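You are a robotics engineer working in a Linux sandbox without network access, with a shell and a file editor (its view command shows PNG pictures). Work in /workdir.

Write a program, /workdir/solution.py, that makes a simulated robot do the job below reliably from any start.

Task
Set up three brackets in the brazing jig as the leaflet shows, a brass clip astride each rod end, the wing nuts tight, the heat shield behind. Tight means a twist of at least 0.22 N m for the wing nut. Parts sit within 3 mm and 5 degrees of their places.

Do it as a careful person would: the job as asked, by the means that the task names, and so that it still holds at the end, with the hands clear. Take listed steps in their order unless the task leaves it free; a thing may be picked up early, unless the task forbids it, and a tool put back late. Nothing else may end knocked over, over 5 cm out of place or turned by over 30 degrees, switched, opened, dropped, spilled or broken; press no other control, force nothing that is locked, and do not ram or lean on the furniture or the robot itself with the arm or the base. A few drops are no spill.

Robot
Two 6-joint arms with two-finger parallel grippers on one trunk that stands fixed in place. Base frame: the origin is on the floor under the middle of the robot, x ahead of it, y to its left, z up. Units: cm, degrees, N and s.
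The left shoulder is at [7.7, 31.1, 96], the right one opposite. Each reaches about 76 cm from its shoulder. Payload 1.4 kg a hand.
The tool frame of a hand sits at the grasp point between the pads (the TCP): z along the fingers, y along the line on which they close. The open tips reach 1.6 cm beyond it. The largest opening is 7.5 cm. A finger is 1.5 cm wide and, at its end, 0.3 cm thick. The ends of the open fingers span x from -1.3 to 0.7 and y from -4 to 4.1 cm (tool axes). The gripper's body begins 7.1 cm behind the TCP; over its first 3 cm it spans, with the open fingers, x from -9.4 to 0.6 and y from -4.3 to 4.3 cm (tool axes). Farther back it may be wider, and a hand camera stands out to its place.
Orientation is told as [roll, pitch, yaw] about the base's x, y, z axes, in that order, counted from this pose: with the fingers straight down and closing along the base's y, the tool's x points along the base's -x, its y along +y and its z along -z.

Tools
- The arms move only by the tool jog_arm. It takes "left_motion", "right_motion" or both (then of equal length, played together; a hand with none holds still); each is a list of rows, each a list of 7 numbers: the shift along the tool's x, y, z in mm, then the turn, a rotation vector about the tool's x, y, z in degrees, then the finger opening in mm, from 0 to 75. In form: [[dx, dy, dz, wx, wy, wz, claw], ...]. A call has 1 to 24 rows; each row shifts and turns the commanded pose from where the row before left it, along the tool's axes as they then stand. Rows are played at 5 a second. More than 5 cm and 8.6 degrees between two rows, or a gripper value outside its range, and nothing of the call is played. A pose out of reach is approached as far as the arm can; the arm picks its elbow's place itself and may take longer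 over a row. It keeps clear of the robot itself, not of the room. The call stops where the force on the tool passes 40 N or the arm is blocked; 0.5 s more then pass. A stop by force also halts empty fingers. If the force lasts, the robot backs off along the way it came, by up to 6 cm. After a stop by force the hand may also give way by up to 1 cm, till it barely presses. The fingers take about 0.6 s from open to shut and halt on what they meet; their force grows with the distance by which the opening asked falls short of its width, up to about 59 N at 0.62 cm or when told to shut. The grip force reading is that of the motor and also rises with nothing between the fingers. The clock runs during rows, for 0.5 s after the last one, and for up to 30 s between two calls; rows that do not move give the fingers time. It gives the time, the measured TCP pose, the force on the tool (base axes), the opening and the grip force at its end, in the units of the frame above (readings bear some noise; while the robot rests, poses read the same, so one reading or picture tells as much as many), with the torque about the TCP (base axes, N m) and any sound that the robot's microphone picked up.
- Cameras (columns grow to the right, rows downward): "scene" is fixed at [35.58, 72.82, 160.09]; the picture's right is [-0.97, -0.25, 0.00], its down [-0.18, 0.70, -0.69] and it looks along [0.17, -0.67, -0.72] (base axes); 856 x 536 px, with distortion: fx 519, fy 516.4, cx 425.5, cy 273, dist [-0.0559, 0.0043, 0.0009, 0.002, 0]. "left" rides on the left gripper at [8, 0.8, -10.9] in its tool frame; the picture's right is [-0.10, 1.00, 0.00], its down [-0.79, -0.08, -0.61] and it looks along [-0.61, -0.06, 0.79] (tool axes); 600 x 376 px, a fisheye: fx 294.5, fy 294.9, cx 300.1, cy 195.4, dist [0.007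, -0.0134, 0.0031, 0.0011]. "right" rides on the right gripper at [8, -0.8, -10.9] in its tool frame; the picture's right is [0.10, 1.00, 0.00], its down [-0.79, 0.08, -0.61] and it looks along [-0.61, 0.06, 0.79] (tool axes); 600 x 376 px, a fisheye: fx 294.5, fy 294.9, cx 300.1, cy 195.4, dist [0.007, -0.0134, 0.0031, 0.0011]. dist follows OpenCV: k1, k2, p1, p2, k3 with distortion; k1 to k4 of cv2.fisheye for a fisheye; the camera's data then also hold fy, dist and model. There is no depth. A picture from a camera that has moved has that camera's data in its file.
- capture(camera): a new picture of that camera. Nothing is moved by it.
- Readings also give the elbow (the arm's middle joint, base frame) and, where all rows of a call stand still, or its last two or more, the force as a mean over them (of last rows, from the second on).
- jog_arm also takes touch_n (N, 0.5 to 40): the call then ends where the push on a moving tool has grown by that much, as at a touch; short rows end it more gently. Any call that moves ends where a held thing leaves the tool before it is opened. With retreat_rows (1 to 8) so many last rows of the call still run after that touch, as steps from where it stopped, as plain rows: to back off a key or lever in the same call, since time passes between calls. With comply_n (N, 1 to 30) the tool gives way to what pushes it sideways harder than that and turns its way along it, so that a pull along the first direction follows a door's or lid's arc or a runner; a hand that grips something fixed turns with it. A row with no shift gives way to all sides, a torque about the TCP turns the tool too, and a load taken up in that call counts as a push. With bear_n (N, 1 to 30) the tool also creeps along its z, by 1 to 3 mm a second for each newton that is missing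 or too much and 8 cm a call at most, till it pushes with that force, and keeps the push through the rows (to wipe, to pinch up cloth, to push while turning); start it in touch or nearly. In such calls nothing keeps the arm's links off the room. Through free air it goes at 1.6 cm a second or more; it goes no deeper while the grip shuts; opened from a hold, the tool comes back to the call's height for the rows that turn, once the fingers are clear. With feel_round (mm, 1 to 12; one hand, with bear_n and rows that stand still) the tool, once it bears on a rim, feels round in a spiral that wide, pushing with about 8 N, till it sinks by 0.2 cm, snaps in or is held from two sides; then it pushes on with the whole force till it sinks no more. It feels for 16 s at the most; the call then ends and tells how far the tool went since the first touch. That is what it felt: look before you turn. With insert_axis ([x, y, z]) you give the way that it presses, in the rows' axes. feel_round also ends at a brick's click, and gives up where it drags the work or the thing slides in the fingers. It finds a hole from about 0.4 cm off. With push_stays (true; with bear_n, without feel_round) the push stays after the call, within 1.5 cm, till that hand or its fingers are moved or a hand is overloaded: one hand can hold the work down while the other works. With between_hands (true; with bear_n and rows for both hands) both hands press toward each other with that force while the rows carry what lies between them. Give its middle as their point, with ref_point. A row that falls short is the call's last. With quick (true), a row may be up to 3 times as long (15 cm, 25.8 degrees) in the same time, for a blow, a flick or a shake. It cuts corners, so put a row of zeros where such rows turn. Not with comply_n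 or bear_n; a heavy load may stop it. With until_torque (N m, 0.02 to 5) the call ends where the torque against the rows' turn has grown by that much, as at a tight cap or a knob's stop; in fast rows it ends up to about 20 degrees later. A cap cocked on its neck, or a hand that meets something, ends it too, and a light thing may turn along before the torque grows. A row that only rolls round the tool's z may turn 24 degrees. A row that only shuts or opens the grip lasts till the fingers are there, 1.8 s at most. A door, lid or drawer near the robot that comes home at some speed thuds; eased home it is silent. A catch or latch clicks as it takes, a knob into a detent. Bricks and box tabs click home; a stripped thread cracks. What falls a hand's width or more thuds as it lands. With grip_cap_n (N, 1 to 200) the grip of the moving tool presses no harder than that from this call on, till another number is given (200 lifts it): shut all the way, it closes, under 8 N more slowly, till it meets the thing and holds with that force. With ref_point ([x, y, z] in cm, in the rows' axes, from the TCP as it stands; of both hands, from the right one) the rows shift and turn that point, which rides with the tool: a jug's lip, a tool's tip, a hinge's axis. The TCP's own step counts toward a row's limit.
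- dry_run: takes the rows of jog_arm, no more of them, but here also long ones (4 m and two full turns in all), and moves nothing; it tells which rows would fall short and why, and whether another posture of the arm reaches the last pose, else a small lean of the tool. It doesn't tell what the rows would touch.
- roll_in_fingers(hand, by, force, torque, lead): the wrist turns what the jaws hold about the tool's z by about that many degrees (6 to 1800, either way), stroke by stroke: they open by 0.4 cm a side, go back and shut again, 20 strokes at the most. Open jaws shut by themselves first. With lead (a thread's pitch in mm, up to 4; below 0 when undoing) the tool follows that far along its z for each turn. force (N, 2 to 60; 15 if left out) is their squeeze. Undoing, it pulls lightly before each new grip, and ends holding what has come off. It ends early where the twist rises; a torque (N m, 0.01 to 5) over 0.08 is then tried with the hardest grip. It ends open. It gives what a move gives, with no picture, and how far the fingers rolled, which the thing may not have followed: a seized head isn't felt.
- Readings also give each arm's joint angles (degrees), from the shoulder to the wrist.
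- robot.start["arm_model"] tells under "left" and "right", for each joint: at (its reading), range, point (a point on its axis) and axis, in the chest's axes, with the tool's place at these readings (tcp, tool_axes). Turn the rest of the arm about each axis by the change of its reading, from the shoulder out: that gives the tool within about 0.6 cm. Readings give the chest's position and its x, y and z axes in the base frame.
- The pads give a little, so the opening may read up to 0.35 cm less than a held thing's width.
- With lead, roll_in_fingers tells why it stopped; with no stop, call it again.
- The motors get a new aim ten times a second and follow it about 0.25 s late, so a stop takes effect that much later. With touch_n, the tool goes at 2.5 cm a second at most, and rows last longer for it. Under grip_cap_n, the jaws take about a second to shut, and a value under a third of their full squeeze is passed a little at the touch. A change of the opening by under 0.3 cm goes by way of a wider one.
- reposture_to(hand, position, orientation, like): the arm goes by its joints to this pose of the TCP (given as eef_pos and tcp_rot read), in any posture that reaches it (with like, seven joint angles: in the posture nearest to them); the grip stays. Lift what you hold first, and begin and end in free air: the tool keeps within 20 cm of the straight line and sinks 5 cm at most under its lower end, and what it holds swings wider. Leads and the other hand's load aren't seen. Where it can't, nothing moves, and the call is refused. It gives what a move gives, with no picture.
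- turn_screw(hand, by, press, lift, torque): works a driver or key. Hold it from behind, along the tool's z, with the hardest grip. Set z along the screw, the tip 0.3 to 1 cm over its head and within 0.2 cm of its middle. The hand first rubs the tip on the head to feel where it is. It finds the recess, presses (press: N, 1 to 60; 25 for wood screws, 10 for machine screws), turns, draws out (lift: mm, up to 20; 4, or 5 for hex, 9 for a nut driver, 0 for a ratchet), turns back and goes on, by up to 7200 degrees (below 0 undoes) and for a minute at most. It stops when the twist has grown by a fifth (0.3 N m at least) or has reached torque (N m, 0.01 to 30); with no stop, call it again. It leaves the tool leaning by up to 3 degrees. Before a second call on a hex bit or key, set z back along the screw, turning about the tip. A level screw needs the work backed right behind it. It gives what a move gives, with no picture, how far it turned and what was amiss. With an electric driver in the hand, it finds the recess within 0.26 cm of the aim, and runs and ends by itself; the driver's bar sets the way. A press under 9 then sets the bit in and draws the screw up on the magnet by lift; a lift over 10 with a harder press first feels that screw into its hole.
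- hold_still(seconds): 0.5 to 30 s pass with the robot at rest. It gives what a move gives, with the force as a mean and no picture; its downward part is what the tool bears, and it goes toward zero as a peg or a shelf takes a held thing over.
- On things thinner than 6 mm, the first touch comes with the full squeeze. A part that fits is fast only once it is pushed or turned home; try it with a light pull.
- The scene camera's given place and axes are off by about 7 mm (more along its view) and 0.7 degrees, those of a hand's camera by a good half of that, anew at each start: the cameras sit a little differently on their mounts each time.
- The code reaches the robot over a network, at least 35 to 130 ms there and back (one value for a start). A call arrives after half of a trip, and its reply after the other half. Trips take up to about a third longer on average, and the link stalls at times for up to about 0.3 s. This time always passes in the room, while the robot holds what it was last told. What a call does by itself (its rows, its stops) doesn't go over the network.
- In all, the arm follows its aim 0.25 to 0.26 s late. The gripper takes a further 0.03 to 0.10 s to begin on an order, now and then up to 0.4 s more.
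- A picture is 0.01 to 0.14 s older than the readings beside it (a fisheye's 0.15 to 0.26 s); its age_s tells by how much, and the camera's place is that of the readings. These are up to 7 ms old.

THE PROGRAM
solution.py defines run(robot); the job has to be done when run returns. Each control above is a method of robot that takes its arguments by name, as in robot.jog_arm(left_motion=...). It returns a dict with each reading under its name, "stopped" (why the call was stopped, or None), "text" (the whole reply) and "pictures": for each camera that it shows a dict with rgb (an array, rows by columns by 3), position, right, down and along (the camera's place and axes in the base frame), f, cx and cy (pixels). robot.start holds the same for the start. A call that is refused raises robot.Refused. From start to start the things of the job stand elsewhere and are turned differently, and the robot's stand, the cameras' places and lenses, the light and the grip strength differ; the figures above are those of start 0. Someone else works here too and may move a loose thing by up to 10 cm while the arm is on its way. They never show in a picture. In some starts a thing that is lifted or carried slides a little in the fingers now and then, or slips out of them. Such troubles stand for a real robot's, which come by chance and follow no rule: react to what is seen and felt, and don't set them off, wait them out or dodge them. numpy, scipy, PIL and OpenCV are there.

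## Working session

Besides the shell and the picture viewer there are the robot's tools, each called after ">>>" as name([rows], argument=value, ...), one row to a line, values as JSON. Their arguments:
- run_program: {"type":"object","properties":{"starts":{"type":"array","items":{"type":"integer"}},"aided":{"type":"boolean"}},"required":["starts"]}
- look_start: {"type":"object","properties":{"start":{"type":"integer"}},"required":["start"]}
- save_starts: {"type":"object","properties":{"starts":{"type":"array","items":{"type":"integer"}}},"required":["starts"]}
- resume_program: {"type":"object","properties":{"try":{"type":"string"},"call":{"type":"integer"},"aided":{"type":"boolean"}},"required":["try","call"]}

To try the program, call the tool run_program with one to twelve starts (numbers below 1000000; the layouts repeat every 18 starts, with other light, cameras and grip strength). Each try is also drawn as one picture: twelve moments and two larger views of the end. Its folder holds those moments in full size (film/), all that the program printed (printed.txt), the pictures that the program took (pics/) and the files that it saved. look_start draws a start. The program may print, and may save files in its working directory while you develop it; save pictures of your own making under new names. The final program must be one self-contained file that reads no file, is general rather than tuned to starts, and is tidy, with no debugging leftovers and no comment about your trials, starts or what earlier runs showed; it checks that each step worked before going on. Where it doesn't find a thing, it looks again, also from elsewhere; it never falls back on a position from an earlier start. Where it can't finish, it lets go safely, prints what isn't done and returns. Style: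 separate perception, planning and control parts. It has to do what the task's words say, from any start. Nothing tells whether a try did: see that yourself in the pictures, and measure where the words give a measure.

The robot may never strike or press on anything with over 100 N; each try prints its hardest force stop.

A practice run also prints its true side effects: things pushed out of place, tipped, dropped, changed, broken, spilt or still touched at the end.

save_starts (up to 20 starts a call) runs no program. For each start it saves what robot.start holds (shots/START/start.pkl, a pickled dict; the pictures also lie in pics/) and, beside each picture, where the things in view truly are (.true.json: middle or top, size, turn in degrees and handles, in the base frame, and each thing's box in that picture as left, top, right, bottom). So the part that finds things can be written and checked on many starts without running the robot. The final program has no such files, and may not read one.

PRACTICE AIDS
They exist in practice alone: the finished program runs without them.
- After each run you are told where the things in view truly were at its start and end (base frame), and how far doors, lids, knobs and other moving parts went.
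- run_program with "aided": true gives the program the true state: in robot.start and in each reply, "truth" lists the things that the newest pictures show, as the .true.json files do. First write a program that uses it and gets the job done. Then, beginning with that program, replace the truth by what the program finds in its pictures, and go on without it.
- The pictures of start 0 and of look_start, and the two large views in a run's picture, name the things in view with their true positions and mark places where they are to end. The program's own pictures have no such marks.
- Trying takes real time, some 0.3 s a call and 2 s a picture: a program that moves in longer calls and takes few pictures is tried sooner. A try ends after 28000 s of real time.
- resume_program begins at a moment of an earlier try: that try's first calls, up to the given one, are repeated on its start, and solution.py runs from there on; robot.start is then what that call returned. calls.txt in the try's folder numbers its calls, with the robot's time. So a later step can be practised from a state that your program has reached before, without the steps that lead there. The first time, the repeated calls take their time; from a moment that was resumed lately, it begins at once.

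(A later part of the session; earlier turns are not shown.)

```bash
cd /workdir; cat src/g_control.py src/h_job.py
```

```text
# =============================================================================
# Control: moving an arm by its joints, and looking
# =============================================================================

class Arm:
    """Drives one arm. Its aim is kept as joint angles, since friction makes each joint trail on its own.

    A joint rests short of its aim by its lag, so the aim is led in the sense in which the joint is to move.
    """

    LAG = np.array([0.06, 0.25, 0.12, 0.68, 0.58, 0.65])
    STIFFNESS = np.array([80.0, 80.0, 80.0, 10.0, 10.0, 10.0])
    PARKED = np.array([15.0, -25.0, 100.0, 75.0, 0.0, 0.0])
    FAST, BRISK, SLOW, GENTLE = 1.0, 0.5, 0.2, 0.07

    def __init__(self, robot, world, side):
        self.robot, self.world, self.side = robot, world, side
        self.hand = world.hands[side]
        self.aim, self.claw, self.reply = None, 7.5, None
        self.lead = np.zeros(6)
        self.parked = False

    @property
    def readings(self):
        return self.hand.joints.readings

    @property
    def tool(self):
        return self.hand.tool.pose

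    @property
    def held(self):
        return next((thing for thing in self.world.things if thing.parent is self.hand.tool), None)

    def levers(self, point):
        """For each joint a column: how far a radian moves a point that rides with the tool."""
        twists = self.hand.joints.own_twists()
        return np.degrees(twists[:3]) + np.cross(twists[3:].T, point).T

    def sag(self, point):
        """By how many degrees the joints give way for each newton that bears down on a point."""
        return -np.degrees(self.levers(point)[2] / 100 / self.STIFFNESS)

    def take(self, reply):
        self.reply = reply
        for hand in self.world.hands.values():
            hand.take(reply)

    def reposture(self, joints):
        """Go straight to some joint angles; this also tells what the aim is."""
        tool = tool_pose(joints)
        angles = Rotation.from_matrix(tool[:3, :3] @ DOWN.T).as_euler("xyz", degrees=True)
        self.take(self.robot.reposture_to(hand=self.side, position=(tool[:3, 3] + SHOULDERS[self.side]).tolist(),
                                          orientation=angles.tolist()))
        self.aim = np.array(joints, float)

    def play(self, aims, claw=None, **options):
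        """Play one row for each aim, or more if it is far. Tells whether all were played."""
        self.claw = self.claw if claw is None else float(np.clip(claw, 0, 7.5))
        self.parked = False
        tools, longest = [tool_pose(self.aim)], 2.9 if options.get("quick") else 0.97
        for a, b in zip([self.aim, *aims], aims):
            pace = max(distance(tool_pose(a), tool_pose(b)) / 5.0, angle_between(tool_pose(a), tool_pose(b)) / 8.6)
            count = math.ceil(1.3 * pace / longest) if pace > longest else 1
            tools += [tool_pose(aim) for aim in np.linspace(a, b, count + 1)[1:]]
        rows = [[*(pose_step(inverse(a) @ b) * (10, 10, 10, 1, 1, 1)).tolist(), 10 * self.claw]
                for a, b in zip(tools, tools[1:])]
        for first in range(0, len(rows), 24):
            self.take(self.robot.jog_arm(**{self.side + "_motion": rows[first:first + 24]}, **options))
            if self.reply["stopped"]:
                self.aim = self.readings.copy()
                return False
        self.aim = np.array(aims[-1], float)
        return True

    def glide(self, legs, claw=None):
        """Pass through (readings, speed) legs, easing in and out."""
        aims, last = [self.aim], self.readings
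        for goal, speed in legs:
            share = np.clip((goal - last) / 1.0, -1, 1)
            self.lead = share * self.LAG + (1 - np.abs(share)) * self.lead
            tools = [tool_pose(last + (goal - last) * share) for share in np.linspace(0, 1, 7)]
            pace = max(max(distance(a, b) / 4.2, angle_between(a, b) / 7.4) for a, b in zip(tools, tools[1:]))
            count = max(1, math.ceil(6 * pace / speed))
            aims += [last + (goal - last) * k / count + self.lead for k in range(len(aims) > 1, count + 1)]
            last = goal
        ease = 4 if max(speed for _, speed in legs) > self.SLOW else 2
        aims = np.array([aims[0]] * (ease - 1) + aims + [aims[-1]] * (ease - 1))
        return self.play([aims[k:k + ease].mean(0) for k in range(1, len(aims) - ease + 1)], claw)

    def line(self, start, tool, speed):
        """Legs that take the tool straight from where some readings have it to a pose."""
        first = self.hand.tool_at(start)
        count = math.ceil(max(distance(first, tool) / 4.0, 1))
        return [(self.hand.readings_for(between(first, tool, (k + 1) / count))[0], speed) for k in range(count)]

    def reach(self, tool, speed=SLOW, claw=None):
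        return self.glide(self.line(self.readings, tool, speed), claw)

    def rise(self, height, claw=None):
        return self.reach(self.hand.tool_at(raised(self.hand, self.readings, self.tool[2, 3] + height)), claw=claw)

    def creep(self, shift, turn=UPRIGHT, pivot=(0, 0, 0)):
        """Move the aim by a small step, whatever the tool touches."""
        first = self.hand.tool_at(self.aim)
        last = shifted(turned(first, turn, np.array(pivot)), shift)
        count = 1 + math.ceil(max(distance(first, last) / 0.4, angle_between(first, last) / 2.5))
        return self.play([self.hand.readings_for(between(first, last, (k + 1) / count))[0] for k in range(count)])

    def sink(self, miss, entry, tolerance, press=0.8):
        """Go down in steps till miss(), the way that is left to a goal, has no depth; tell whether it got there.

        It goes on below the height entry over the goal only when it is in line to within a tolerance.
        """
        pressed = 0.0
        for _ in range(14):
            way = miss()
            height, aside = -way[2], np.linalg.norm(way[:2])
            if height < 0.06 or pressed > press:
                break
            room = height - entry
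            if room < -0.25:
                drop = min(height + 0.03, 0.9)
            elif aside < tolerance and room < 0.6:
                drop = min(height, max(room, 0) + 0.45)
            else:
                drop = np.clip(room - 0.25, 0.0, 0.8)
            if not self.creep(np.r_[0.6 * way[:2], -drop]):
                return False
            pressed += drop - (height + miss()[2])
            note("sink", -miss(), pressed)
        return -miss()[2] < 0.2

    def travel(self, tool, claw=None):
        """Rise, swing over everything and come down to a pose."""
        hand, goal, held = self.hand, self.hand.readings_for(tool)[0], self.held
        points = np.r_[finger_points(hand.opening), finger_points(claw or hand.opening), BODY_POINTS]
        if held:
            points = np.r_[points, carry(held.local, held.shape.samples[0][::5])]
        first, last = route(hand, self.world.terrain(), self.readings, goal, points)
        legs = self.line(self.readings, hand.tool_at(first), self.BRISK) + [(last, self.FAST)]
        return self.glide(legs + self.line(last, tool, self.BRISK), claw)

    def park(self):
        """Go up and back, out of the other arm's way."""
        joints = self.PARKED * (1 if self.side == "left" else -1, 1, 1, 1, 1, 1)
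        if not self.parked:
            if self.aim is not None:
                self.travel(self.hand.tool_at(joints))
            self.reposture(joints)
        self.parked = True

    def set_claw(self, claw):
        return self.play([self.aim] * 2, claw)

    def view(self):
        """Come to rest and take a picture."""
        self.take(self.robot.hold_still(seconds=0.5))
        return View(self.robot.capture(camera=self.side)["pictures"][self.side], self.hand)


# =============================================================================
# Control: finding, taking and placing parts
# =============================================================================

class Trouble(Exception):
    """A step did not work, and the arm is free to try again."""


class Scout:
    """Takes the hand cameras to where they see what is needed."""

    BOARDS = {"left": "sheet board", "right": "rod board"}
    STOCK = {"left": ("sheet", "clip"), "right": ("rod", "strap", "nut")}

    def __init__(self, world, arms):
        self.world, self.arms = world, arms

    def use(self, side):
        """One arm, with the other one parked."""
        for other, arm in self.arms.items():
            if other != side:
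                arm.park()
        return self.arms[side]

    def look(self, arm):
        """A view from where an arm is, with the arm's errors corrected by it."""
        view = arm.view()
        self.world.follow_fingers(view)
        self.world.follow_fixtures(view)
        return view

    def look_at(self, side, spot, near, turn=0.0, level=84.0):
        arm = self.use(side)
        tool = viewpoint(arm.hand, self.world.terrain(), np.array(spot, float), near, turn, level)
        if tool is None:
            return None
        arm.travel(tool, 7.5)
        view = self.look(arm)
        self.world.follow_parts(view)
        return view

    def find_fixture(self, side, kind, spot, height, ys, yaws):
        for turn, ahead, near in ((0, 0, 34), (20, 8, 38), (-20, -6, 30), (0, 4, 42)):
            view = self.look_at(side, spot + ahead * X, near, turn, 93.0)
            if view and self.world.find_fixture(view, kind, height, (36, 72), ys, yaws):
                return
        raise Trouble(f"the {kind} was not found")

    def survey(self):
        """Find the jig, the boards and what lies on them; this also calibrates both arms."""
        world = self.world
        for arm in self.arms.values():
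            arm.park()
        self.find_fixture("left", "jig", np.array([50.0, 0.0, JIG_TOP]), JIG_TOP, (-18, 18), [0])
        for side, sign in (("left", 1), ("right", -1)):
            self.look_at(side, world.jig.centre, 26, 0, 91.0)
            beside = world.jig.pose[:3, 3] + (-5, 34 * sign, BOARD - JIG_TOP)
            self.find_fixture(side, self.BOARDS[side], beside, BOARD, (beside[1] - 12, beside[1] + 12), [-4, 0, 4])
            board = world.all(self.BOARDS[side])[0]
            for ahead in (8, -1, -10):
                view = self.look_at(side, carry(board.pose, ahead * X), 20)
                for kind in self.STOCK[side] if view else ():
                    if self.missing(kind):
                        world.discover(view, kind, carry(board.pose, ahead * X), (9, 12), [UPRIGHT])

    def missing(self, kind):
        return KINDS[kind][0] > sum(thing.seat is not None or np.mean(thing.merits) > 0.58 for thing in self.world.all(kind))

    def search(self, kind, spots):
        """Look at spots of the table in turn till a part of a kind shows. Gives what was found."""
        for spot, turn in spots:
            side = "left" if spot[1] > self.world.jig.centre[1] else "right"
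            view = self.look_at(side, (*spot[:2], BOARD), 22, turn, 86.0)
            for attitudes in ([UPRIGHT], KINDS[kind][2]) if view else ():
                found = self.world.discover(view, kind, spot, (24, 24) if kind == "strap" else (12, 12), attitudes)
                if found:
                    return found
        return []


class Handler:
    """Takes a part and puts it down."""

    HOVER = 2.5
    SQUEEZE = 0.4
    # How far above its seat a part first meets the jig.
    ENTRY = {"sheet": 1.0, "rod": 1.1, "clip": 0.6, "strap": 2.15, "nut": 1.15}

    def __init__(self, world, scout):
        self.world, self.scout = world, scout

    def pick(self, thing, leg):
        world, arm = self.world, self.scout.use(leg.side)
        planned, grasp = thing.pose, inverse(thing.pose) @ leg.tool
        arm.travel(shifted(leg.tool, self.HOVER * Z), leg.opening)
        if not world.reconsider(self.scout.look(arm), thing):
            raise Trouble(f"a {thing.kind} is not where it was seen")
        if distance(thing.pose @ grasp, planned @ grasp) > 0.8 or angle_between(thing.pose, planned) > 8:
            raise Trouble(f"a {thing.kind} lies otherwise than it seemed")
        arm.reach(shifted(thing.pose @ grasp, 1.1 * Z))
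        world.follow(self.scout.look(arm), thing)
        arm.sink(lambda: carry(thing.pose @ grasp, PAD[0]) - carry(arm.tool, PAD[0]), 0.15, 0.15, 0.4)
        arm.set_claw(leg.grasp.width - self.SQUEEZE)
        note("grip", thing.kind, leg.grasp.width, arm.hand.opening, arm.reply[arm.side + "_grip_force"], pose_step(inverse(thing.pose @ grasp) @ arm.tool))
        if arm.hand.opening < leg.grasp.width - self.SQUEEZE + 0.08:
            arm.set_claw(leg.opening)
            arm.rise(self.HOVER)
            raise Trouble(f"the fingers missed a {thing.kind}")
        world.take_hold(arm.hand, thing, leg.grasp.tool if arm.hand.opening < leg.grasp.width + 0.05 else None)
        arm.rise(self.HOVER)
        self.check_hold(arm, thing)
        return arm

    def check_hold(self, arm, thing):
        """Look where a held part is now."""
        view = self.scout.look(arm)
        thing.loosen(spread_of((0.03, 0.01, 0.03), (0.1, 0.7, 0.1)), arm.tool)
        fit = self.world.follow(view, thing)
        note("held", thing.kind, fit and fit.merit, pose_step(thing.local))
        return fit

    def insert(self, arm, thing, local, entry):
        """Bring a held part down to a pose of the jig's frame. Tells whether it got there."""
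        jig = self.world.jig

        def tool_for(height):
            return shifted(jig.pose @ local, height * Z) @ inverse(thing.local)

        def miss():
            return (jig.pose @ local - thing.pose)[:3, 3]

        arm.travel(tool_for(entry + 2.2))
        for _ in range(4):
            self.check_hold(arm, thing)
            arm.reach(tool_for(entry + 0.7))
            self.check_hold(arm, thing)
            note("miss", -miss())
            arm.sink(miss, entry, 0.1)
            self.check_hold(arm, thing)
            note("down", pose_step(inverse(jig.pose @ local) @ thing.pose))
            if -miss()[2] < 0.25:
                return True
            arm.reach(tool_for(entry + 2.0))
        return False

    def place(self, arm, thing, goal):
        """Put a held part down at a pose."""
        world, jig = self.world, self.world.jig
        local = inverse(jig.pose) @ goal
        seated = any(distance(local, seat) < 0.1 for seat in seats(thing.kind))
        entry = self.ENTRY[thing.kind] if seated else 0.1
        if not self.insert(arm, thing, local, entry):
            raise SystemError
        world.let_go(thing, jig)
        arm.set_claw(opening_for(arm.hand.opening + 0.1))
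        arm.rise(self.HOVER)
        fit = world.follow(self.scout.look(arm), thing)
        note("left", fit and fit.merit, pose_step(inverse(jig.pose @ local) @ thing.pose))


class Job:
    """The steps of the leaflet."""

    def __init__(self, robot):
        self.world = World(robot.start)
        self.arms = {side: Arm(robot, self.world, side) for side in SHOULDERS}
        self.scout = Scout(self.world, self.arms)
        self.handler = Handler(self.world, self.scout)

    def loose(self, kind):
        return [thing for thing in self.world.all(kind) if thing.seat is None]

    def sits(self, thing, seat):
        return any(alike(thing.kind, thing.pose, where, 0.22, 4.0) for where in like_poses(thing.kind, seat))

    def table_spots(self, kind):
        jig = self.world.jig.pose[:3, 3]
        spots = [(-12, -46), (-16, -8), (2, -48), (17, -22), (-24, -30), (0, -34)]
        return [(jig + (x, y, 0), 0) for x, y in spots]

    def fill(self, kind, index):
        """Bring a part to one seat."""
        world, thing = self.world, None
        save(self)
        for _ in range(5):
            seat = world.jig.pose @ seats(kind)[index]
            if thing not in world.things:
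                if thing is not None:
                    self.scout.search(kind, [(thing.centre, 0), (thing.centre, 30)])
                if not self.loose(kind):
                    self.scout.search(kind, self.table_spots(kind))
                if not self.loose(kind):
                    raise Trouble(f"no {kind} was found")
            for thing in [thing] if thing in world.things else sorted(self.loose(kind), key=lambda thing: thing.centre[0]):
                leg = Carrier(world, thing).best(seat)
                if leg is not None:
                    break
            else:
                raise Trouble(f"no {kind} is in reach")
            try:
                note("leg", kind, index, leg.side, leg.cost, thing.centre, 180 - tilt_of(leg.tool), leg.grasp.width)
                arm = self.handler.pick(thing, leg)
                onward = Carrier(world, thing).best(world.jig.pose @ seats(kind)[index]) or leg
                self.handler.place(arm, thing, onward.goal)
                if self.sits(thing, world.jig.pose @ seats(kind)[index]):
                    thing.seat = index
                    return
            except Trouble as trouble:
                note("trouble", str(trouble))
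        raise Trouble(f"a {kind} would not sit")
```

```bash
cd /workdir; cat src/d_belief.py src/e_world.py
```

```text
# =============================================================================
# Perception: one Kalman filter over the errors of the arms, the cameras and the things
# =============================================================================

def spread_of(shift, turn):
    """Covariance of a step, from standard deviations (one or three each) of its shift and turn."""
    return np.diag(np.r_[np.broadcast_to(shift, 3), np.broadcast_to(turn, 3)].astype(float) ** 2)


class Belief:
    """The joint covariance of the errors of all frames."""

    def __init__(self):
        self.frames = []
        self.cov = np.zeros((0, 0))

    def join(self, frame):
        self.frames.append(frame)
        self.cov = np.pad(self.cov, (0, 6))
        return slice(len(self.cov) - 6, len(self.cov))

    def learn(self, frame, anchor, observer, seen, information, pull=np.zeros(6)):
        """Take in that an anchor on a frame has the pose seen in the frame of an observer."""
        total = np.zeros(len(self.cov))
        for _ in range(3):
            back = inverse(frame.pose @ anchor)
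            rows = adjoint(back) @ (frame.twists() - observer.twists())
            gain = np.linalg.solve(np.eye(6) + rows @ self.cov @ rows.T @ information, rows @ self.cov).T
            miss = pose_step(back @ observer.pose @ seen)
            change = gain @ (information @ (miss + rows @ total) + pull) - total
            total += change
            for other in self.frames:
                other.correct(change[other.span])
            if np.abs(change).max() < 0.3:
                break
        self.cov -= gain @ information @ rows @ self.cov
        self.cov = (self.cov + self.cov.T) / 2


class Frame:
    """An uncertain pose in a parent frame; its error is a step in its own axes."""

    def __init__(self, belief, parent, local, spread):
        self.belief, self.parent, self.local = belief, parent, local
        self.span = belief.join(self)
        belief.cov[self.span, self.span] = spread

    @property
    def pose(self):
        return self.local if self.parent is None else self.parent.pose @ self.local

    def correct(self, step):
        if step.any():
            self.local = self.local @ step_pose(step)

    def own_twists(self):
        return adjoint(self.pose)

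    def twists(self):
        """How each error of the belief moves this frame, as a step in the base frame."""
        rows = np.zeros((6, len(self.belief.cov))) if self.parent is None else self.parent.twists()
        rows[:, self.span] = self.own_twists()
        return rows

    def spread(self, observer):
        """The covariance of this frame's pose against another's, in its own axes."""
        rows = adjoint(inverse(self.pose)) @ (self.twists() - observer.twists())
        return rows @ self.belief.cov @ rows.T

    def loosen(self, spread, axes=None, keep=1.0):
        """Allow for a chance motion, given about a pose of the base frame; keep is what stays of the old error."""
        to_own = np.eye(6) if axes is None else adjoint(inverse(self.pose) @ axes)
        self.belief.cov[self.span] *= keep
        self.belief.cov[:, self.span] *= keep
        self.belief.cov[self.span, self.span] += to_own @ spread @ to_own.T

    def turn_axes(self, turn):
        """Give the frame other axes."""
        rows, cov = adjoint(inverse(turn)), self.belief.cov
        cov[self.span] = rows @ cov[self.span]
        cov[:, self.span] = cov[:, self.span] @ rows.T
        self.local = self.local @ turn

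    def restart(self, where, spread):
        """Forget what was known of the frame, and take it to be at a pose of the base frame."""
        self.local = inverse(self.parent.pose) @ where
        self.loosen(spread, keep=0.0)

    def attach(self, parent):
        """Ride on another frame from now on."""
        rows, cov = adjoint(inverse(self.pose)) @ (self.twists() - parent.twists()), self.belief.cov
        cov[self.span] = rows @ cov
        cov[:, self.span] = cov @ rows.T
        self.local, self.parent = inverse(parent.pose) @ self.pose, parent

    def pin(self, where, spread, observer, axes=None):
        """Take in that the frame is at a pose, within a covariance about some axes, against an observer."""
        axes = where if axes is None else axes
        self.belief.learn(self, inverse(where) @ axes, observer, inverse(observer.pose) @ axes, np.linalg.inv(spread))


class Joints(Frame):
    """The tool as the joint readings give it; its errors are the offsets of those readings."""

    def __init__(self, belief, base):
        super().__init__(belief, base, None, np.diag([0.5, 0.7, 0.7, 3.5, 3.5, 3.5]) ** 2)
        self.readings, self.offsets = np.zeros(6), np.zeros(6)
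        self.correct(np.zeros(6))

    def correct(self, step):
        self.offsets = self.offsets + step
        self.local = tool_pose(self.readings + self.offsets)

    def own_twists(self):
        return adjoint(self.parent.pose) @ joint_twists(self.readings + self.offsets)


class Thing(Frame):
    """A part or a fixture."""

    def __init__(self, belief, parent, kind, local, spread):
        super().__init__(belief, parent, local, spread)
        self.kind, self.shape = kind, SHAPES[kind]
        self.seat, self.merits, self.failures, self.revised = None, [], 0, False

    @property
    def centre(self):
        return carry(self.pose, self.shape.middle)

    @property
    def body(self):
        return self.shape, self.pose


class Hand:
    """What is believed of one arm: where its tool and camera truly are at given readings."""

    PLAY = spread_of(0.08, 0.22)
    BEND = spread_of(0.3, 0.7)

    def __init__(self, belief, floor, side, start):
        self.side = side
        self.base = Frame(belief, floor, pose(SHOULDERS[side]), spread_of((1.5, 1.5, 1.0), (0.4, 0.4, 0.8)))
        self.joints = Joints(belief, self.base)
        self.tool = Frame(belief, self.joints, np.eye(4), self.PLAY)
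        self.take(start)
        mount = inverse(self.tool.pose) @ Picture(start["pictures"][side]).told
        self.camera = Frame(belief, self.tool, mount, spread_of(0.45, 0.45))

    def take(self, reply):
        """Take the readings of a reply. The play of the joints changes as they move."""
        turn = Rotation.from_euler("xyz", reply[self.side + "_tcp_rot"], degrees=True).as_matrix() @ DOWN
        readings = solve_joints(pose(reply[self.side + "_eef_pos"] - SHOULDERS[self.side], turn))[0]
        moved = np.linalg.norm(readings - self.joints.readings)
        keep = math.exp(-moved / 15.0 - min(moved, 0.5) / 10.0)
        self.tool.local = step_pose(keep * pose_step(self.tool.local))
        self.tool.loosen((1 - keep ** 2) * self.PLAY, keep=keep)
        self.joints.readings = readings
        self.joints.correct(np.zeros(6))
        self.opening = reply[self.side + "_gripper_width"]

    def tool_at(self, readings):
        return self.base.pose @ tool_pose(readings + self.joints.offsets) @ self.tool.local

    def readings_for(self, tools):
        """The readings at which the tool truly has a pose (or many), and the room left to the arm's limits."""
        joints, slack = solve_joints(inverse(self.base.pose) @ tools @ inverse(self.tool.local))
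        readings = joints - self.joints.offsets
        return readings, room_to_limits(readings, slack)


# =============================================================================
# Perception: the things on the table
# =============================================================================

class Terrain:
    """The height of the highest body over each spot of the table."""

    CELL = 0.1
    FIRST, COUNT = np.array([100, -800]), np.array([900, 1600])

    def __init__(self, bodies, below=None):
        self.heights = np.full(self.COUNT, TABLE, np.float32) if below is None else below.heights.copy()
        for shape, where in bodies:
            for cells, _, top in shape.columns(where, self.CELL):
                index = self.index(cells)
                self.heights[index] = np.maximum(self.heights[index], top)
        self._widened = {0: self.heights}

    def index(self, cells):
        return tuple(np.moveaxis(np.clip(cells - self.FIRST, 0, self.COUNT - 1), -1, 0))

    def at(self, points, margin=0.0):
        """The greatest height within a margin of each point."""
        cells = round(margin / self.CELL)
        if cells not in self._widened:
            disc = cv2.getStructuringElement(cv2.MORPH_ELLIPSE if cells < 6 else cv2.MORPH_RECT, (2 * cells + 1,) * 2)
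            self._widened[cells] = cv2.dilate(self.heights, disc)
        return self._widened[cells][self.index(np.rint(points[..., :2] / self.CELL).astype(int))]

    def rest(self, shape, where):
        """The pose in which a body comes to lie when it is let down from a pose."""
        for _ in range(3):
            points, middle = shape.underside(where, 0.1 if shape.radius < 4 else 0.2), carry(where, shape.middle)
            arms = np.c_[np.ones(len(points)), points[:, :2] - middle[:2]]
            lift, along_x, along_y = linprog((1, 0, 0), -arms, points[:, 2] - self.at(points),
                                             bounds=[(None, None), (-0.2, 0.2), (-0.2, 0.2)]).x
            lean = step_pose(np.r_[0, 0, 0, np.degrees([along_y, -along_x, 0])])[:3, :3]
            where = shifted(turned(where, lean, middle), lift * Z)
            if math.hypot(along_x, along_y) < 0.02:
                break
        return where


def reddish(colours):
    red, green, blue = np.moveaxis(colours, -1, 0)
    return (red > 1.9 * green) & (red > 1.9 * blue) & (red > 30)


def like_poses(kind, where):
    """The poses in which a part sits just as well."""
    step = 10 if kind == "nut" else KINDS[kind][1]
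    return [where @ flat_pose(0, 0, 0, yaw) for yaw in range(0, 360, step)]


def alike(kind, a, b, shift, turn):
    """Whether two poses of a part differ by less than a shift and a turn."""
    near = np.linalg.norm(carry(a, SHAPES[kind].middle) - carry(b, SHAPES[kind].middle)) < shift
    return near and any(angle_between(a @ flat_pose(0, 0, 0, yaw), b) < turn for yaw in range(0, 360, KINDS[kind][1]))


def lying_spread(where, shift, turn):
    """Covariance, in its own axes, of a part that may be shifted and turned on what it lies on."""
    to_own = adjoint(pose(turn=where[:3, :3].T))
    return to_own @ spread_of((shift, shift, 0.08), (1.5, 1.5, turn)) @ to_own.T


class View:
    """A picture and the hand whose camera took it."""

    def __init__(self, data, hand):
        self.picture, self.camera, self.hand = Picture(data), hand.camera, hand

    def hand_bodies(self):
        return hand_bodies(self.hand.tool.pose, self.hand.opening)

    def pixels(self, points):
        """Where points of the base frame show, and whether they are in the picture."""
        ahead = carry(inverse(self.camera.pose), points)
        pixels = self.picture.pixels(ahead)
        return pixels, self.picture.covers(pixels) & (ahead[..., 2] > 1)

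    def range_to(self, point):
        return float(np.linalg.norm(self.camera.pose[:3, 3] - point))


class World:
    """Everything that has been found, kept up to date from pictures."""

    def __init__(self, start):
        self.belief = Belief()
        self.floor = Frame(self.belief, None, np.eye(4), spread_of(0, 0))
        self.hands = {side: Hand(self.belief, self.floor, side, start) for side in SHOULDERS}
        self.things = []

    def all(self, *kinds):
        return [thing for thing in self.things if thing.kind in kinds]

    @property
    def jig(self):
        return self.all("jig")[0]

    def add(self, kind, where, spread, parent=None):
        parent = parent or self.floor
        self.things.append(Thing(self.belief, parent, kind, inverse(parent.pose) @ where, spread))
        return self.things[-1]

    def terrain(self, without=()):
        lying = [thing for thing in self.things if thing not in without and not self.is_held(thing)]
        return Terrain([thing.body for thing in lying])

    def loose(self, kind):
        return [thing for thing in self.all(kind) if thing.seat is None]

    def is_held(self, thing):
        return any(thing.parent is hand.tool for hand in self.hands.values())

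    def take_hold(self, hand, thing, square=None):
        """The fingers have closed on a part; square is the tool's pose on it if both pads lie flat."""
        tool = hand.tool
        thing.seat = None
        thing.attach(tool)
        thing.loosen(spread_of((0.04, 0.4, 0.04), (6.0, 0.7, 6.0)), tool.pose)
        if square is not None:
            held = turned(thing.pose, rot(Z, yaw_of(tool.pose @ inverse(thing.pose @ square))), thing.centre)
            thing.local = inverse(tool.pose) @ held
            thing.pin(tool.pose @ inverse(square), spread_of((5.0, 0.02, 5.0), (0.3, 30.0, 0.3)), tool, tool.pose)

    def let_go(self, thing, parent):
        thing.attach(parent)
        thing.loosen(spread_of(0.08, 1.0), pose(thing.centre))

    def lose(self, thing):
        """A part is no longer where it was thought to be."""
        thing.attach(self.floor)
        self.things.remove(thing)

    # ---- following what is known ----

    def screens(self, view, centre, radius, without=()):
        """The bodies that may hide something in a ball from a camera."""
        eye = view.camera.pose[:3, 3]
        ray, found = unit(centre - eye), view.hand_bodies()
        for thing in self.things:
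            offset = thing.centre - eye
            along = np.clip(offset @ ray, 0, view.range_to(centre))
            if thing not in without and np.linalg.norm(offset - along * ray) < radius + thing.shape.radius:
                found.append(thing.body)
        return found

    def fit(self, view, where, bodies, spread, without=(), guesses=3):
        """Fit bodies that belong to a pose, given the covariance of that pose against the camera."""
        shape, first = bodies[0]
        screens = self.screens(view, carry(first, shape.middle), shape.radius, without)
        back = inverse(where)
        return best_fit(view.picture, back @ view.camera.pose, [(s, back @ w) for s, w in bodies],
                        [(s, back @ w) for s, w in screens], spread, guesses)

    def take_fit(self, view, frame, where, fit):
        seen = inverse(view.camera.pose) @ where @ fit.motion @ fit.anchor
        self.belief.learn(frame, fit.anchor, view.camera, seen, fit.information, fit.pull)

    def match(self, view, thing, extra=0.0):
        """The fit of a thing in a view, given some more doubt than the belief has."""
        return self.fit(view, thing.pose, [thing.body], thing.spread(view.camera) + extra, [thing], 5)

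    def follow(self, view, thing, enough=0.45):
        """Correct the belief by where a view shows a thing. Gives the fit, or None if it is out of view."""
        fit = self.match(view, thing)
        if fit is not None and fit.merit > enough:
            self.take_fit(view, thing, thing.pose, fit)
        return fit

    def follow_widely(self, view, thing, doubt, axes=None):
        """As follow, but a thing may also have moved by a further doubt, given about some axes."""
        to_own = np.eye(6) if axes is None else adjoint(inverse(thing.pose) @ axes)
        fit, wider = (self.match(view, thing, extra) for extra in (0.0, to_own @ doubt @ to_own.T))
        if fit is not None and wider.merit > max(fit.merit + 0.06, 0.5):
            thing.loosen(doubt, axes)
            fit = wider
        if fit is not None and fit.merit > 0.45:
            self.take_fit(view, thing, thing.pose, fit)
        return fit

    def choose(self, view, thing, poses, spread, doubt):
        """Which of some poses on the jig a view shows a part in: its index, or None if it lies otherwise."""
        fits = []
        for where in poses:
            to_own = adjoint(inverse(where) @ self.jig.pose)
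            blur = to_own @ self.jig.spread(view.camera) @ to_own.T
            fits.append(self.fit(view, where, [(thing.shape, where)], spread + blur, [thing], 2))
        merits = [fit.merit if fit else 0.0 for fit in fits]
        best, free = int(np.argmax(merits)), self.match(view, thing, doubt)
        note("choose", thing.kind, best, merits[best], free and free.merit)
        if merits[best] > max(0.45, free.merit - 0.06 if free else 0.0):
            thing.attach(self.jig)
            thing.restart(poses[best], spread)
            self.take_fit(view, thing, poses[best], fits[best])
            return best
        if free is not None and free.merit > 0.5:
            thing.loosen(doubt)
            self.take_fit(view, thing, thing.pose, free)
        return None

    def sits(self, view, thing, seat):
        """Whether a view shows a part on a seat of the jig's frame."""
        where = min(like_poses(thing.kind, self.jig.pose @ seat), key=lambda where: angle_between(where, thing.pose))
        if self.choose(view, thing, [where], spread_of(*PLAY[thing.kind]), spread_of(0.3, 4.0)) is None:
            return False
        note("sits", thing.kind, pose_step(inverse(where) @ thing.pose))
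        return thing.kind == "nut" or alike(thing.kind, thing.pose, where, 0.2, 4.0)

    def follow_fingers(self, view):
        """Correct the camera's place on the hand by where it sees the fingers."""
        tool = view.hand.tool
        held = [(thing.shape, thing.local) for thing in self.things if thing.parent is tool]
        *fingers, palm = hand_bodies(np.eye(4), view.hand.opening)
        fit = best_fit(view.picture, view.camera.local, fingers, held + [palm], tool.spread(view.camera), 5)
        if fit is not None and fit.merit > 0.4:
            self.take_fit(view, tool, tool.pose, fit)
        return fit and fit.merit

    def follow_fixtures(self, view):
        """Correct the belief by the jig and the boards that are near. A load may have bent the arm further than usual."""
        tool = view.hand.tool
        fixtures = sorted(self.all("jig", "sheet board", "rod board"), key=lambda thing: view.range_to(thing.centre))
        for thing in fixtures:
            fit = self.match(view, thing) if view.range_to(thing.centre) < 55 else None
            if fit is not None and thing is fixtures[0] and fit.outline.size > 40:
                to_own = adjoint(inverse(thing.pose) @ tool.pose)
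                wider = self.match(view, thing, to_own @ Hand.BEND @ to_own.T)
                note("fix", thing.kind, fit.merit, wider.merit)
                if wider.merit > fit.merit + 0.04:
                    tool.loosen(Hand.BEND)
                    fit = wider
            if fit is not None and fit.merit > 0.55:
                self.take_fit(view, thing, thing.pose, fit)

    def follow_parts(self, view):
        """Correct the loose parts that a view shows, and forget those that are plainly not there."""
        for thing in self.all("sheet", "rod", "clip", "strap", "nut"):
            if thing.seat is None and not self.is_held(thing) and view.range_to(thing.centre) < 40:
                fit = self.follow(view, thing, 0.5)
                if fit is not None and fit.outline.share > 0.7:
                    thing.merits.append(fit.merit)
                    if fit.merit < 0.42:
                        self.lose(thing)

    # ---- finding what is not known ----

    def find_fixture(self, view, kind, height, xs, ys, yaws):
        """Find the jig or a board anywhere in a region of the table."""
        def bodies(where):
            return [(SHAPES[kind], where)] + [(SHAPES["shield"], where @ IN_HOLDERS)] * (kind == "sheet board")

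        tile, best, found = 12.0, [], []
        shifts = grid((tile / 2, tile / 2, 0), 0.5)
        screens = [thing.body for thing in self.things] + view.hand_bodies()
        for x, y, yaw in itertools.product(np.arange(*xs, tile) + tile / 2, np.arange(*ys, tile) + tile / 2, yaws):
            where = flat_pose(x, y, height, yaw)
            outline = Outline(view.picture, view.camera.pose, bodies(where), screens)
            if outline.size > 30:
                scores = outline.match(shifts, 2.0)
                best.append((scores.max(), shifted(where, shifts[scores.argmax()])))
        for _, where in sorted(best, key=lambda pair: -pair[0])[:6]:
            spread = spread_of((0.5, 0.5, 0.02), (0.05, 0.05, 1.5)) + self.blur_at(view, where)
            fit = self.fit(view, where, bodies(where), spread)
            if fit is not None and fit.merit > 0.55 and fit.outline.share > 0.4:
                found.append((fit, where))
        if found:
            fit, where = max(found, key=lambda pair: pair[0].merit)
            thing = self.add(kind, where, spread_of((3.0, 3.0, 0.02), (0.05, 0.05, 5.0 if len(yaws) > 1 else 0.3)))
            self.take_fit(view, thing, where, fit)
            if kind == "sheet board":
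                self.add("shield", thing.pose @ IN_HOLDERS, spread_of((0.05, 0.5, 0.02), (0.1, 0.5, 0.3)), thing)
        return bool(found)

    def blur_at(self, view, where):
        """How unsure it is where a camera shows a pose of the base frame."""
        back = adjoint(inverse(where))
        return back @ self.floor.spread(view.camera) @ back.T

    def candidates(self, view, kind, terrain, middle, spans, attitudes):
        """Poses in a region at which a part of a kind matches the picture's edges best."""
        shape, found = SHAPES[kind], []
        tile = min(5.0, 2 * max(spans))
        tiles = grid((*np.maximum(np.array(spans) - tile / 2, 0), 0), tile) + (*middle[:2], 0)
        for spot in tiles:
            spot[2] = terrain.at(spot)
            cell = view.range_to(spot) / view.picture.focal[0]
            blur = 1.0 if shape.radius < 12 * cell else 2.0
            shifts = grid((tile / 2, tile / 2, 0), max(1.2 * blur * cell, shape.radius / 20))
            tops = spot + shifts
            tops[:, 2] = terrain.at(tops) + min(shape.middle[2], 0.7)
            pixels, shown = view.pixels(tops)
            if kind == "strap":
                shown &= reddish(view.picture.sample(cv2.dilate(view.picture.smooth, None), pixels[None])[0])
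            if not shown.any():
                continue
            shifts = shifts[shown]
            for index, attitude in enumerate(attitudes):
                period = KINDS[kind][1] if index == 0 else 360
                for yaw in np.arange(0, period, np.clip(60 / shape.radius, 6, 20)):
                    where = pose(turn=rot(Z, yaw) @ attitude)
                    feet = carry(where, [*shape.samples[0][::max(1, len(shape.samples[0]) // 40)], shape.middle])
                    where[:3, 3] = spot - (*carry(where, shape.middle)[:2], feet[:, 2].min())
                    outline = Outline(view.picture, view.camera.pose, [(shape, where)])
                    if outline.size > 4:
                        feet = feet + where[:3, 3] + shifts[:, None] * (1, 1, 0)
                        shifts[:, 2] = (terrain.at(feet) - feet[..., 2]).max(1)
                        scores = outline.match(shifts, blur, 40)
                        found.append((scores.max(), index, shifted(where, shifts[scores.argmax()])))
        return sorted(found, key=lambda row: -row[0])

    def unexplained(self, view, without=()):
        """A view with the edges of the fingers and of all known things wiped out."""
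        *fingers, palm = view.hand_bodies()
        bodies = [thing.body for thing in self.things if thing not in without] + fingers
        rest = copy.copy(view)
        rest.picture = view.picture.without(Outline(view.picture, view.camera.pose, bodies, [palm]).strokes)
        return rest

    def sightings(self, view, kind, middle, spans, attitudes, without=(), tries=10):
        """Fits of parts of a kind in a region that no known thing explains, the best first, with their poses."""
        shape, terrain, rest = SHAPES[kind], self.terrain(without), self.unexplained(view, without)
        found, tried = [], []
        for _, _, where in self.candidates(rest, kind, terrain, middle, spans, attitudes):
            if len(tried) < tries and not any(alike(kind, where, other, 0.3 + 0.1 * shape.radius, 25) for other in tried):
                tried.append(where)
        for where in tried:
            where = terrain.rest(shape, where)
            fit = self.fit(rest, where, [(shape, where)], lying_spread(where, 0.3, 8.0), without, 0)
            if fit is not None and fit.outline.share > 0.6:
                found.append((fit, where))
        return sorted(found, key=lambda pair: -pair[0].merit)

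    def discover(self, view, kind, middle, spans, attitudes):
        """Add the parts of a kind that a view shows in a region."""
        added = []
        for fit, where in self.sightings(view, kind, middle, spans, attitudes):
            centre = carry(where @ fit.motion, SHAPES[kind].middle)
            crowded = any(np.linalg.norm(other.centre - centre) < 1.2 * other.shape.radius for other in self.all(kind))
            if fit.merit > (0.5 if kind == "rod" else 0.55) and not crowded:
                added.append(self.add(kind, where, lying_spread(where, 3.0, 20.0)))
                self.take_fit(view, added[-1], where, fit)
                added[-1].merits.append(fit.merit)
        return added

    def reconsider(self, view, thing):
        """Check from near by whether a loose part lies otherwise than was thought; forget it if it is gone."""
        kind, fit = thing.kind, self.follow_widely(view, thing, lying_spread(thing.pose, 0.3, 4.0))
        merit = fit.merit if fit else 0.0
        if merit < 0.6 or (not thing.revised and (merit < 0.7 or kind == "clip")):
            attitudes = KINDS[kind][2] if merit < 0.6 or tilt_of(thing.pose) > 45 else [UPRIGHT]
            for other, where in self.sightings(view, kind, thing.centre, (0.5, 0.5), attitudes, [thing])[:1]:
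                note("other", kind, merit, other.merit, angle_between(where, thing.pose))
                if other.merit > max(merit + 0.03, 0.55):
                    turn = min((flat_pose(0, 0, 0, yaw) for yaw in range(0, 360, KINDS[kind][1])),
                               key=lambda turn: angle_between(where @ turn, thing.pose))
                    thing.restart(where, lying_spread(where, 3.0, 20.0))
                    self.take_fit(view, thing, where, other)
                    thing.turn_axes(turn)
                    merit, thing.revised = other.merit, True
        if merit <= 0.5:
            self.lose(thing)
        return merit > 0.5
```

```bash
cd /workdir; cat src/c_vision.py; cat devlog.py ed.py
```

```text
# =============================================================================
# Perception: pictures, and fitting the edges of known shapes to them
# =============================================================================

class Picture:
    """One camera picture with its lens."""

    DIRECTIONS = 8

    def __init__(self, data):
        self.rgb = np.asarray(data["rgb"], np.float32)
        self.focal = np.array([data["f"], data.get("fy", data["f"])], float)
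        self.centre = np.array([data["cx"], data["cy"]], float)
        self.dist = np.asarray(data.get("dist", np.zeros(5)), float)
        self.fisheye = data.get("model") == "fisheye"
        axes = Rotation.from_matrix(np.array([data["right"], data["down"], data["along"]], float).T)
        self.told = pose(data["position"], axes.as_matrix())
        self.size = np.array(self.rgb.shape[1::-1])
        self.rgb *= 170.0 / max(np.percentile(self.rgb.max(2), 90), 30.0)
        self.smooth = cv2.GaussianBlur(self.rgb, (0, 0), 0.6)
        self.slopes = [cv2.Sobel(self.smooth, cv2.CV_32F, *order, scale=0.125) for order in ((1, 0), (0, 1))]
        self._ridges = {}

    def pixels(self, points):
        """Where points of the camera's frame show."""
        x, y, z = np.moveaxis(points, -1, 0)
        k = self.dist.tolist()
        if self.fisheye:
            radius = np.maximum(np.hypot(x, y), 1e-9)
            angle = np.arctan2(radius, z)
            a = angle * angle
            scale = angle * (1 + a * (k[0] + a * (k[1] + a * (k[2] + a * k[3])))) / radius
            return np.stack([x * scale, y * scale], -1) * self.focal + self.centre
        x, y = x / np.maximum(z, 1e-3), y / np.maximum(z, 1e-3)
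        a = np.minimum(x * x + y * y, 2.0)
        scale = 1 + a * (k[0] + a * (k[1] + a * k[4]))
        return np.stack([x * scale + 2 * k[2] * x * y + k[3] * (a + 2 * x * x),
                         y * scale + 2 * k[3] * x * y + k[2] * (a + 2 * y * y)], -1) * self.focal + self.centre

    def covers(self, pixels, margin=3.0):
        inside = ((pixels > margin) & (pixels < self.size - 1 - margin)).all(-1)
        if self.fisheye:
            inside &= np.linalg.norm(pixels - self.centre, axis=-1) < 1.0 * self.focal[0] - margin
        return inside

    @staticmethod
    def sample(image, pixels):
        maps = pixels.astype(np.float32)
        return cv2.remap(image, maps[..., 0], maps[..., 1], cv2.INTER_LINEAR, borderMode=cv2.BORDER_REPLICATE)

    def without(self, strokes):
        """The picture with its edges wiped out along some strokes (pairs of pixels)."""
        mask, rest = np.ones(self.rgb.shape[:2], np.uint8), copy.copy(self)
        cv2.polylines(mask, list(np.rint(strokes).astype(np.int32)), False, 0, 3)
        rest.slopes, rest._ridges = [slope * mask[..., None] for slope in self.slopes], {}
        return rest

    def ridges(self, blur):
        """For each of some directions, how much of an edge across it lies near each pixel."""
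        if not self._ridges:
            light = cv2.GaussianBlur(self.smooth.mean(2), (0, 0), 2.0) + 40.0
            gx, gy = self.slopes
            xx, xy, yy = (cv2.transform(a * b, np.ones((1, 3))) for a, b in ((gx, gx), (gx, gy), (gy, gy)))
            blind = ~self.covers(np.moveaxis(np.indices(self.size[::-1])[::-1], 0, -1))
            self._ridges[0] = []
            for angle in np.arange(self.DIRECTIONS) * math.pi / self.DIRECTIONS:
                c, s = math.cos(angle), math.sin(angle)
                across = np.maximum(c * c * xx + 2 * c * s * xy + s * s * yy, 0)
                edge = np.maximum(np.sqrt(across) - 1.5 * np.sqrt(np.maximum(xx + yy - across, 0)), 0) / light
                edge = edge / (edge + 0.06)
                edge[blind] = 0
                self._ridges[0].append(edge - 0.7 * cv2.blur(edge, (25, 25)))
        if blur not in self._ridges:
            self._ridges[blur] = np.array([cv2.GaussianBlur(edge, (0, 0), blur) for edge in self._ridges[0]])
        return self._ridges[blur]


class Outline:
    """The edge points of some bodies that a picture should show.

    bodies and screens list (shape, pose) in a frame of the caller's choice, and camera is the
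    camera's pose in that frame. Screens only hide things; share tells how much of the outline is
    in view. A step is a shift of the bodies and a turn about the middle of the points.
    """

    MODEL_ERROR = 0.03

    def __init__(self, picture, camera, bodies, screens=()):
        self.picture, self.view = picture, inverse(camera)
        eye = camera[:3, 3]
        columns = []
        for shape, where in bodies:
            points, tangents, one, two, sharp, shade, length = shape.samples
            to_eye = unit(carry(inverse(where), eye) - points)
            faces = np.c_[(one * to_eye).sum(1), (two * to_eye).sum(1)]
            rim = (faces > 0).sum(1) == 1
            seen = rim | (sharp & (faces.min(1) > 0.08))
            turn = where[:3, :3].T
            columns.append((carry(where, points[seen]), tangents[seen] @ turn, (one + two)[seen] @ turn,
                            (shade * rim)[seen], length[seen]))
        columns = [np.concatenate(column) for column in zip(*columns)]
        ahead = carry(self.view, columns[0])
        keep = np.flatnonzero(picture.covers(picture.pixels(ahead)) & (ahead[:, 2] > 1))
        shares = [len(keep) / len(ahead)]
        for group, slack in ((bodies, 0.03), (screens, -0.05)):
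            before = max(len(keep), 1)
            for shape, where in group:
                back = inverse(where)
                keep = keep[~shape.hides(carry(back, eye), carry(back, columns[0][keep]), slack)]
            shares.append(len(keep) / before)
        self.share = shares[0] * shares[2]
        self.points, self.tangents, self.outward, self.shade, self.lengths = (column[keep] for column in columns)
        self.middle = self.points.mean(0) if len(keep) else np.zeros(3)
        self.place(np.zeros(6))

    def motion(self, step):
        """A step as a change of pose."""
        return pose(self.middle) @ step_pose(step) @ pose(-self.middle)

    def place(self, step):
        """Find the points' pixels and normals after a step, and how a further step moves them."""
        view = self.view @ self.motion(step)
        ahead = carry(view, self.points)
        self.pixels = self.picture.pixels(ahead)
        slopes = (self.picture.pixels(ahead[:, None] + 0.01 * view[:3, :3].T) - self.pixels[:, None]) / 0.01
        along, out = (np.einsum("nk,nkp->np", vectors, slopes) for vectors in (self.tangents, self.outward))
        self.normals = unit(along)[:, ::-1] * (1, -1)
        self.normals *= np.where((self.normals * out).sum(1) < 0, -1, 1)[:, None]
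        self.strokes = self.pixels[:, None] + (along * self.lengths[:, None])[:, None] * [[-0.5], [0.5]]
        self.weights = np.minimum(np.linalg.norm(along, axis=1) * self.lengths / 4.0, 1.0)
        self.size = self.weights.sum()
        self.slack = np.hypot(1.0, self.MODEL_ERROR * self.picture.focal[0] / np.linalg.norm(ahead, axis=1))
        pull = np.einsum("nkp,np->nk", slopes, self.normals / self.slack[:, None])
        self.rows = np.c_[pull, np.radians(np.cross(self.points - self.middle, pull))]

    def measure(self, span):
        """How far along its normal each point finds an edge (in units of its slack), and how clear that is (0 to 1)."""
        picture = self.picture
        steps = np.arange(-math.ceil(span) - 1, math.ceil(span) + 1.1, 0.5)
        spots = self.pixels[:, None] + steps[:, None] * (self.normals * self.slack[:, None])[:, None]
        gx, gy = (picture.sample(s, spots) for s in picture.slopes)
        nx, ny = self.normals[:, 0, None, None], self.normals[:, 1, None, None]
        across, along = gx * nx + gy * ny, gy * nx - gx * ny
        strength = np.linalg.norm(across, axis=2)
        light = picture.sample(picture.smooth, spots).mean(2) + 40.0
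        clear = np.maximum(strength - np.linalg.norm(along, axis=2), 0) / light
        clear[across.sum(2) * self.shade[:, None] > 0] = 0
        clear = clear / (clear + 0.05)
        peak = (strength[:, 1:-1] >= strength[:, :-2]) & (strength[:, 1:-1] > strength[:, 2:])
        merit = peak * clear[:, 1:-1] * np.exp(-0.5 * (steps[1:-1] / (0.6 * span)) ** 2)
        rows, best = np.arange(len(spots)), merit.argmax(1) + 1
        before, at, after = (strength[rows, best + k] for k in (-1, 0, 1))
        offsets = steps[best] + 0.25 * np.clip((before - after) / np.minimum(before - 2 * at + after, -1e-6), -1, 1)
        return offsets, clear[rows, best] * (merit.max(1) > 0)

    def support(self):
        """For each point, how well the picture bears it out (0 to 1)."""
        offsets, clear = self.measure(2.5)
        return np.minimum(clear / 0.5, 1) * np.exp(-0.5 * offsets ** 2)

    def match(self, steps, blur, most=100):
        """How well the picture's edges match after each of many steps, or of many plain shifts."""
        picture, turn = self.picture, self.view[:3, :3]
        chosen = np.searchsorted(np.cumsum(self.weights) / self.size, (np.arange(most) + 0.5) / most)
        angles = np.arctan2(self.normals[chosen, 1], self.normals[chosen, 0])
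        layers = np.round(angles / math.pi * picture.DIRECTIONS).astype(int) % picture.DIRECTIONS
        arms = (self.points[chosen] - self.middle).astype(np.float32)
        maps, scores = picture.ridges(blur), []
        for part in np.array_split(steps, 1 + len(steps) // 1000):
            turns = turn @ Rotation.from_rotvec(part[:, 3:], degrees=True).as_matrix() if part.shape[1] > 3 else turn[None]
            points = arms @ turns.transpose(0, 2, 1).astype(np.float32)
            points = points + carry(self.view, self.middle + part[:, :3]).astype(np.float32)[:, None]
            spots = np.clip(np.rint(picture.pixels(points)), 0, picture.size - 1).astype(int)
            scores.append(maps[layers, spots[..., 1], spots[..., 0]].mean(1))
        return np.concatenate(scores)

    def guesses(self, spread, count):
        """Some distinct steps that match well, given the covariance of the step."""
        moves = np.sqrt(self.weights / self.size)[:, None] * self.rows
        metric = moves.T @ moves
        doubt = math.sqrt(np.trace(metric @ spread))
        if doubt < 1.0 or not count:
            return []
        blurs = (4.0, 4.0, 2.0, 2.0, 1.0) if doubt > 6 and self.size > 40 else (2.0, 2.0, 1.0, 1.0)
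        random = np.random.default_rng(0)
        normal = random.normal(size=(int(np.clip(60 * doubt ** 2, 300, 5000)), 6))
        steps = 1.3 * normal @ np.linalg.cholesky(spread + 1e-9 * np.eye(6)).T
        scores = self.match(steps, blurs[0], 60) - 0.001 * (normal ** 2).sum(1)
        # What is still in doubt once the outline is placed to within a few pixels.
        rest = spread - spread @ np.linalg.solve(metric @ spread + (2 * blurs[0]) ** 2 * np.eye(6), metric @ spread)
        found = []
        for _ in range(count if doubt > 3 else 1):
            step, cloud = steps[scores.argmax()], (rest + rest.T) / 2
            scores[np.einsum("ni,ij,nj->n", steps - step, metric, steps - step) < (2 * blurs[0]) ** 2] = -np.inf
            for blur in blurs:
                tries = np.r_[[step], random.multivariate_normal(step, cloud, 200)]
                best = tries[np.argsort(-self.match(tries, blur, 80))[:16]]
                step, cloud = best.mean(0), 0.8 * np.cov(best.T) + 0.2 * cloud
            found.append(step)
        return found


class Fit:
    """Where a picture shows some bodies that were expected, within a covariance, at their given poses.

    motion takes them from there to where they are seen. information and pull tell, for steps
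    about the anchor, how firmly the picture holds them there and which way it still draws them.
    """

    EDGE_NOISE = 0.6
    MODEL_NOISE = 0.02

    def __init__(self, picture, camera, bodies, screens, spread, motion):
        back = inverse(motion)
        self.outline = outline = Outline(picture, back @ camera, bodies, [(s, back @ w) for s, w in screens])
        self.support = self.merit = 0.0
        if outline.size < 4:
            return
        self.anchor = pose(outline.middle)
        to_anchor = adjoint(inverse(self.anchor))
        spread = to_anchor @ spread @ to_anchor.T
        expected, step = pose_step(inverse(self.anchor) @ back @ self.anchor), np.zeros(6)
        for span in (4.0, 3.0, 3.0, 2.0, 2.0):
            offsets, clear = outline.measure(span)
            weights = outline.weights * clear / (1 + (offsets / (0.3 * span)) ** 2) ** 2 / self.EDGE_NOISE ** 2
            held = outline.rows.T @ (outline.rows * weights[:, None])
            pull = outline.rows.T @ (weights * offsets) + held @ step
            strain = np.linalg.solve(np.eye(6) + held @ spread, pull - held @ expected)
            step = expected + spread @ strain
            outline.place(step)
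        extent = math.sqrt(((outline.points - outline.middle) ** 2).sum(1).mean())
        floor = np.repeat((self.MODEL_NOISE, math.degrees(self.MODEL_NOISE / extent)), 3) ** 2
        soften = np.linalg.inv(np.eye(6) + held * floor)
        self.motion = motion @ outline.motion(step)
        self.information, self.pull = soften @ held, soften @ (pull - held @ step)
        self.surprise = float(strain @ spread @ strain)
        self.support = float(outline.support() @ outline.weights / outline.size)
        self.merit = self.support - 0.004 * self.surprise


def best_fit(picture, camera, bodies, screens, spread, guesses=3):
    """The best Fit from the expected pose and from some guesses; None if too little is in view."""
    outline = Outline(picture, camera, bodies, screens)
    if outline.size < 6:
        return None
    to_middle = adjoint(pose(-outline.middle))
    steps = [np.zeros(6)] + outline.guesses(to_middle @ spread @ to_middle.T, guesses)
    fits = [Fit(picture, camera, bodies, screens, spread, outline.motion(step)) for step in steps]
    return max(fits, key=lambda fit: fit.merit)


import pickle, time, traceback
np.set_printoptions(precision=2, suppress=True, linewidth=200)
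class Logged:
    def __init__(s, robot):
        s._r, s.start, s.Refused = robot, robot.start, robot.Refused
        s.log = [('start', {}, s.thin(robot.start))]
    def thin(s, r):
        r = dict(r)
        if r.get('pictures'): r['pictures'] = {k: {a: b for a, b in v.items() if a != 'rgb'} for k, v in r['pictures'].items()}
        return r
    def __getattr__(s, n):
        def f(**k):
            if len(s.log) > globals().get('MAXCALLS', 1e9): raise SystemError('enough')
            r = getattr(s._r, n)(**k); s.log.append((n, k, s.thin(r))); return r
        return f
NOTES, STATES, BASE = [], {}, [0]
def note(*a):
    NOTES.append((len(ROBOT.log) - 1, a))
def _ids(robot):
    ids = {id(v): ('shape', k) for k, v in SHAPES.items()}; ids[id(robot)] = ('robot', 0)
    ids.update({id(v): ('class', k) for k, v in globals().items() if isinstance(v, type) and k[0].isupper() and k != 'Rotation'})
    return ids
def dumps(J):
    import io, copyreg
    f = io.BytesIO(); ids = _ids(J.arms['left'].robot)
    class P(pickle.Pickler):
        def persistent_id(s, o): return ids.get(id(o))
    for a in J.arms.values(): a.reply = a.reply and {k: v for k, v in a.reply.items() if k != 'pictures'}
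    P(f).dump(J); return f.getvalue()
def save(J):
    if 'ROBOT' in globals(): STATES[BASE[0] + len(ROBOT.log) - 1] = dumps(J); note('saved', BASE[0] + len(ROBOT.log) - 1)
def restore(robot, run, call):
    import io, glob
    class U(pickle.Unpickler):
        def persistent_load(s, p): return SHAPES[p[1]] if p[0] == 'shape' else robot if p[0] == 'robot' else globals()[p[1]]
    BASE[0] = call
    return U(io.BytesIO(pickle.load(open(glob.glob('/workdir/runs/' + run + '/states.pkl')[0], 'rb'))[call])).load()
def truth(name, near):
    T = [t for l in ROBOT.log[-1:] for t in l[2].get('truth', []) if name in t['name']]
    T = min(T, key=lambda t: np.linalg.norm(np.array(t['centre']) - near), default=None)
    return T and np.array([*T['centre'], T['yaw'], T['tilt']], float)
def run(robot):
    global ROBOT
    ROBOT = Logged(robot); t = time.time(); c = time.process_time()
    try: main(ROBOT)
    except SystemError: pass
    except Exception: traceback.print_exc(limit=-4)
    pickle.dump((ROBOT.log, NOTES), open('log.pkl', 'wb')); pickle.dump(STATES, open('states.pkl', 'wb'))
    print('real %.0f cpu %.0f calls %d' % (time.time() - t, time.process_time() - c, len(ROBOT.log)))
def sub(f,a,b,c=1):
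    f='/workdir/'+f if '/' in f or f.endswith('.py') else __import__('glob').glob('/workdir/src/'+f+'_*.py')[0]
    s=open(f).read(); assert a in s,(f,a); open(f,'w').write(s.replace(a,b,c))
def cut(f,a,b,new):
    "replace from the start of a up to (not including) b; b=None: to the end"
    f='/workdir/'+f if '/' in f or f.endswith('.py') else __import__('glob').glob('/workdir/src/'+f+'_*.py')[0]
    s=open(f).read(); i=s.index(a); j=len(s) if b is None else s.index(b,i+1); open(f,'w').write(s[:i]+new+s[j:])
```

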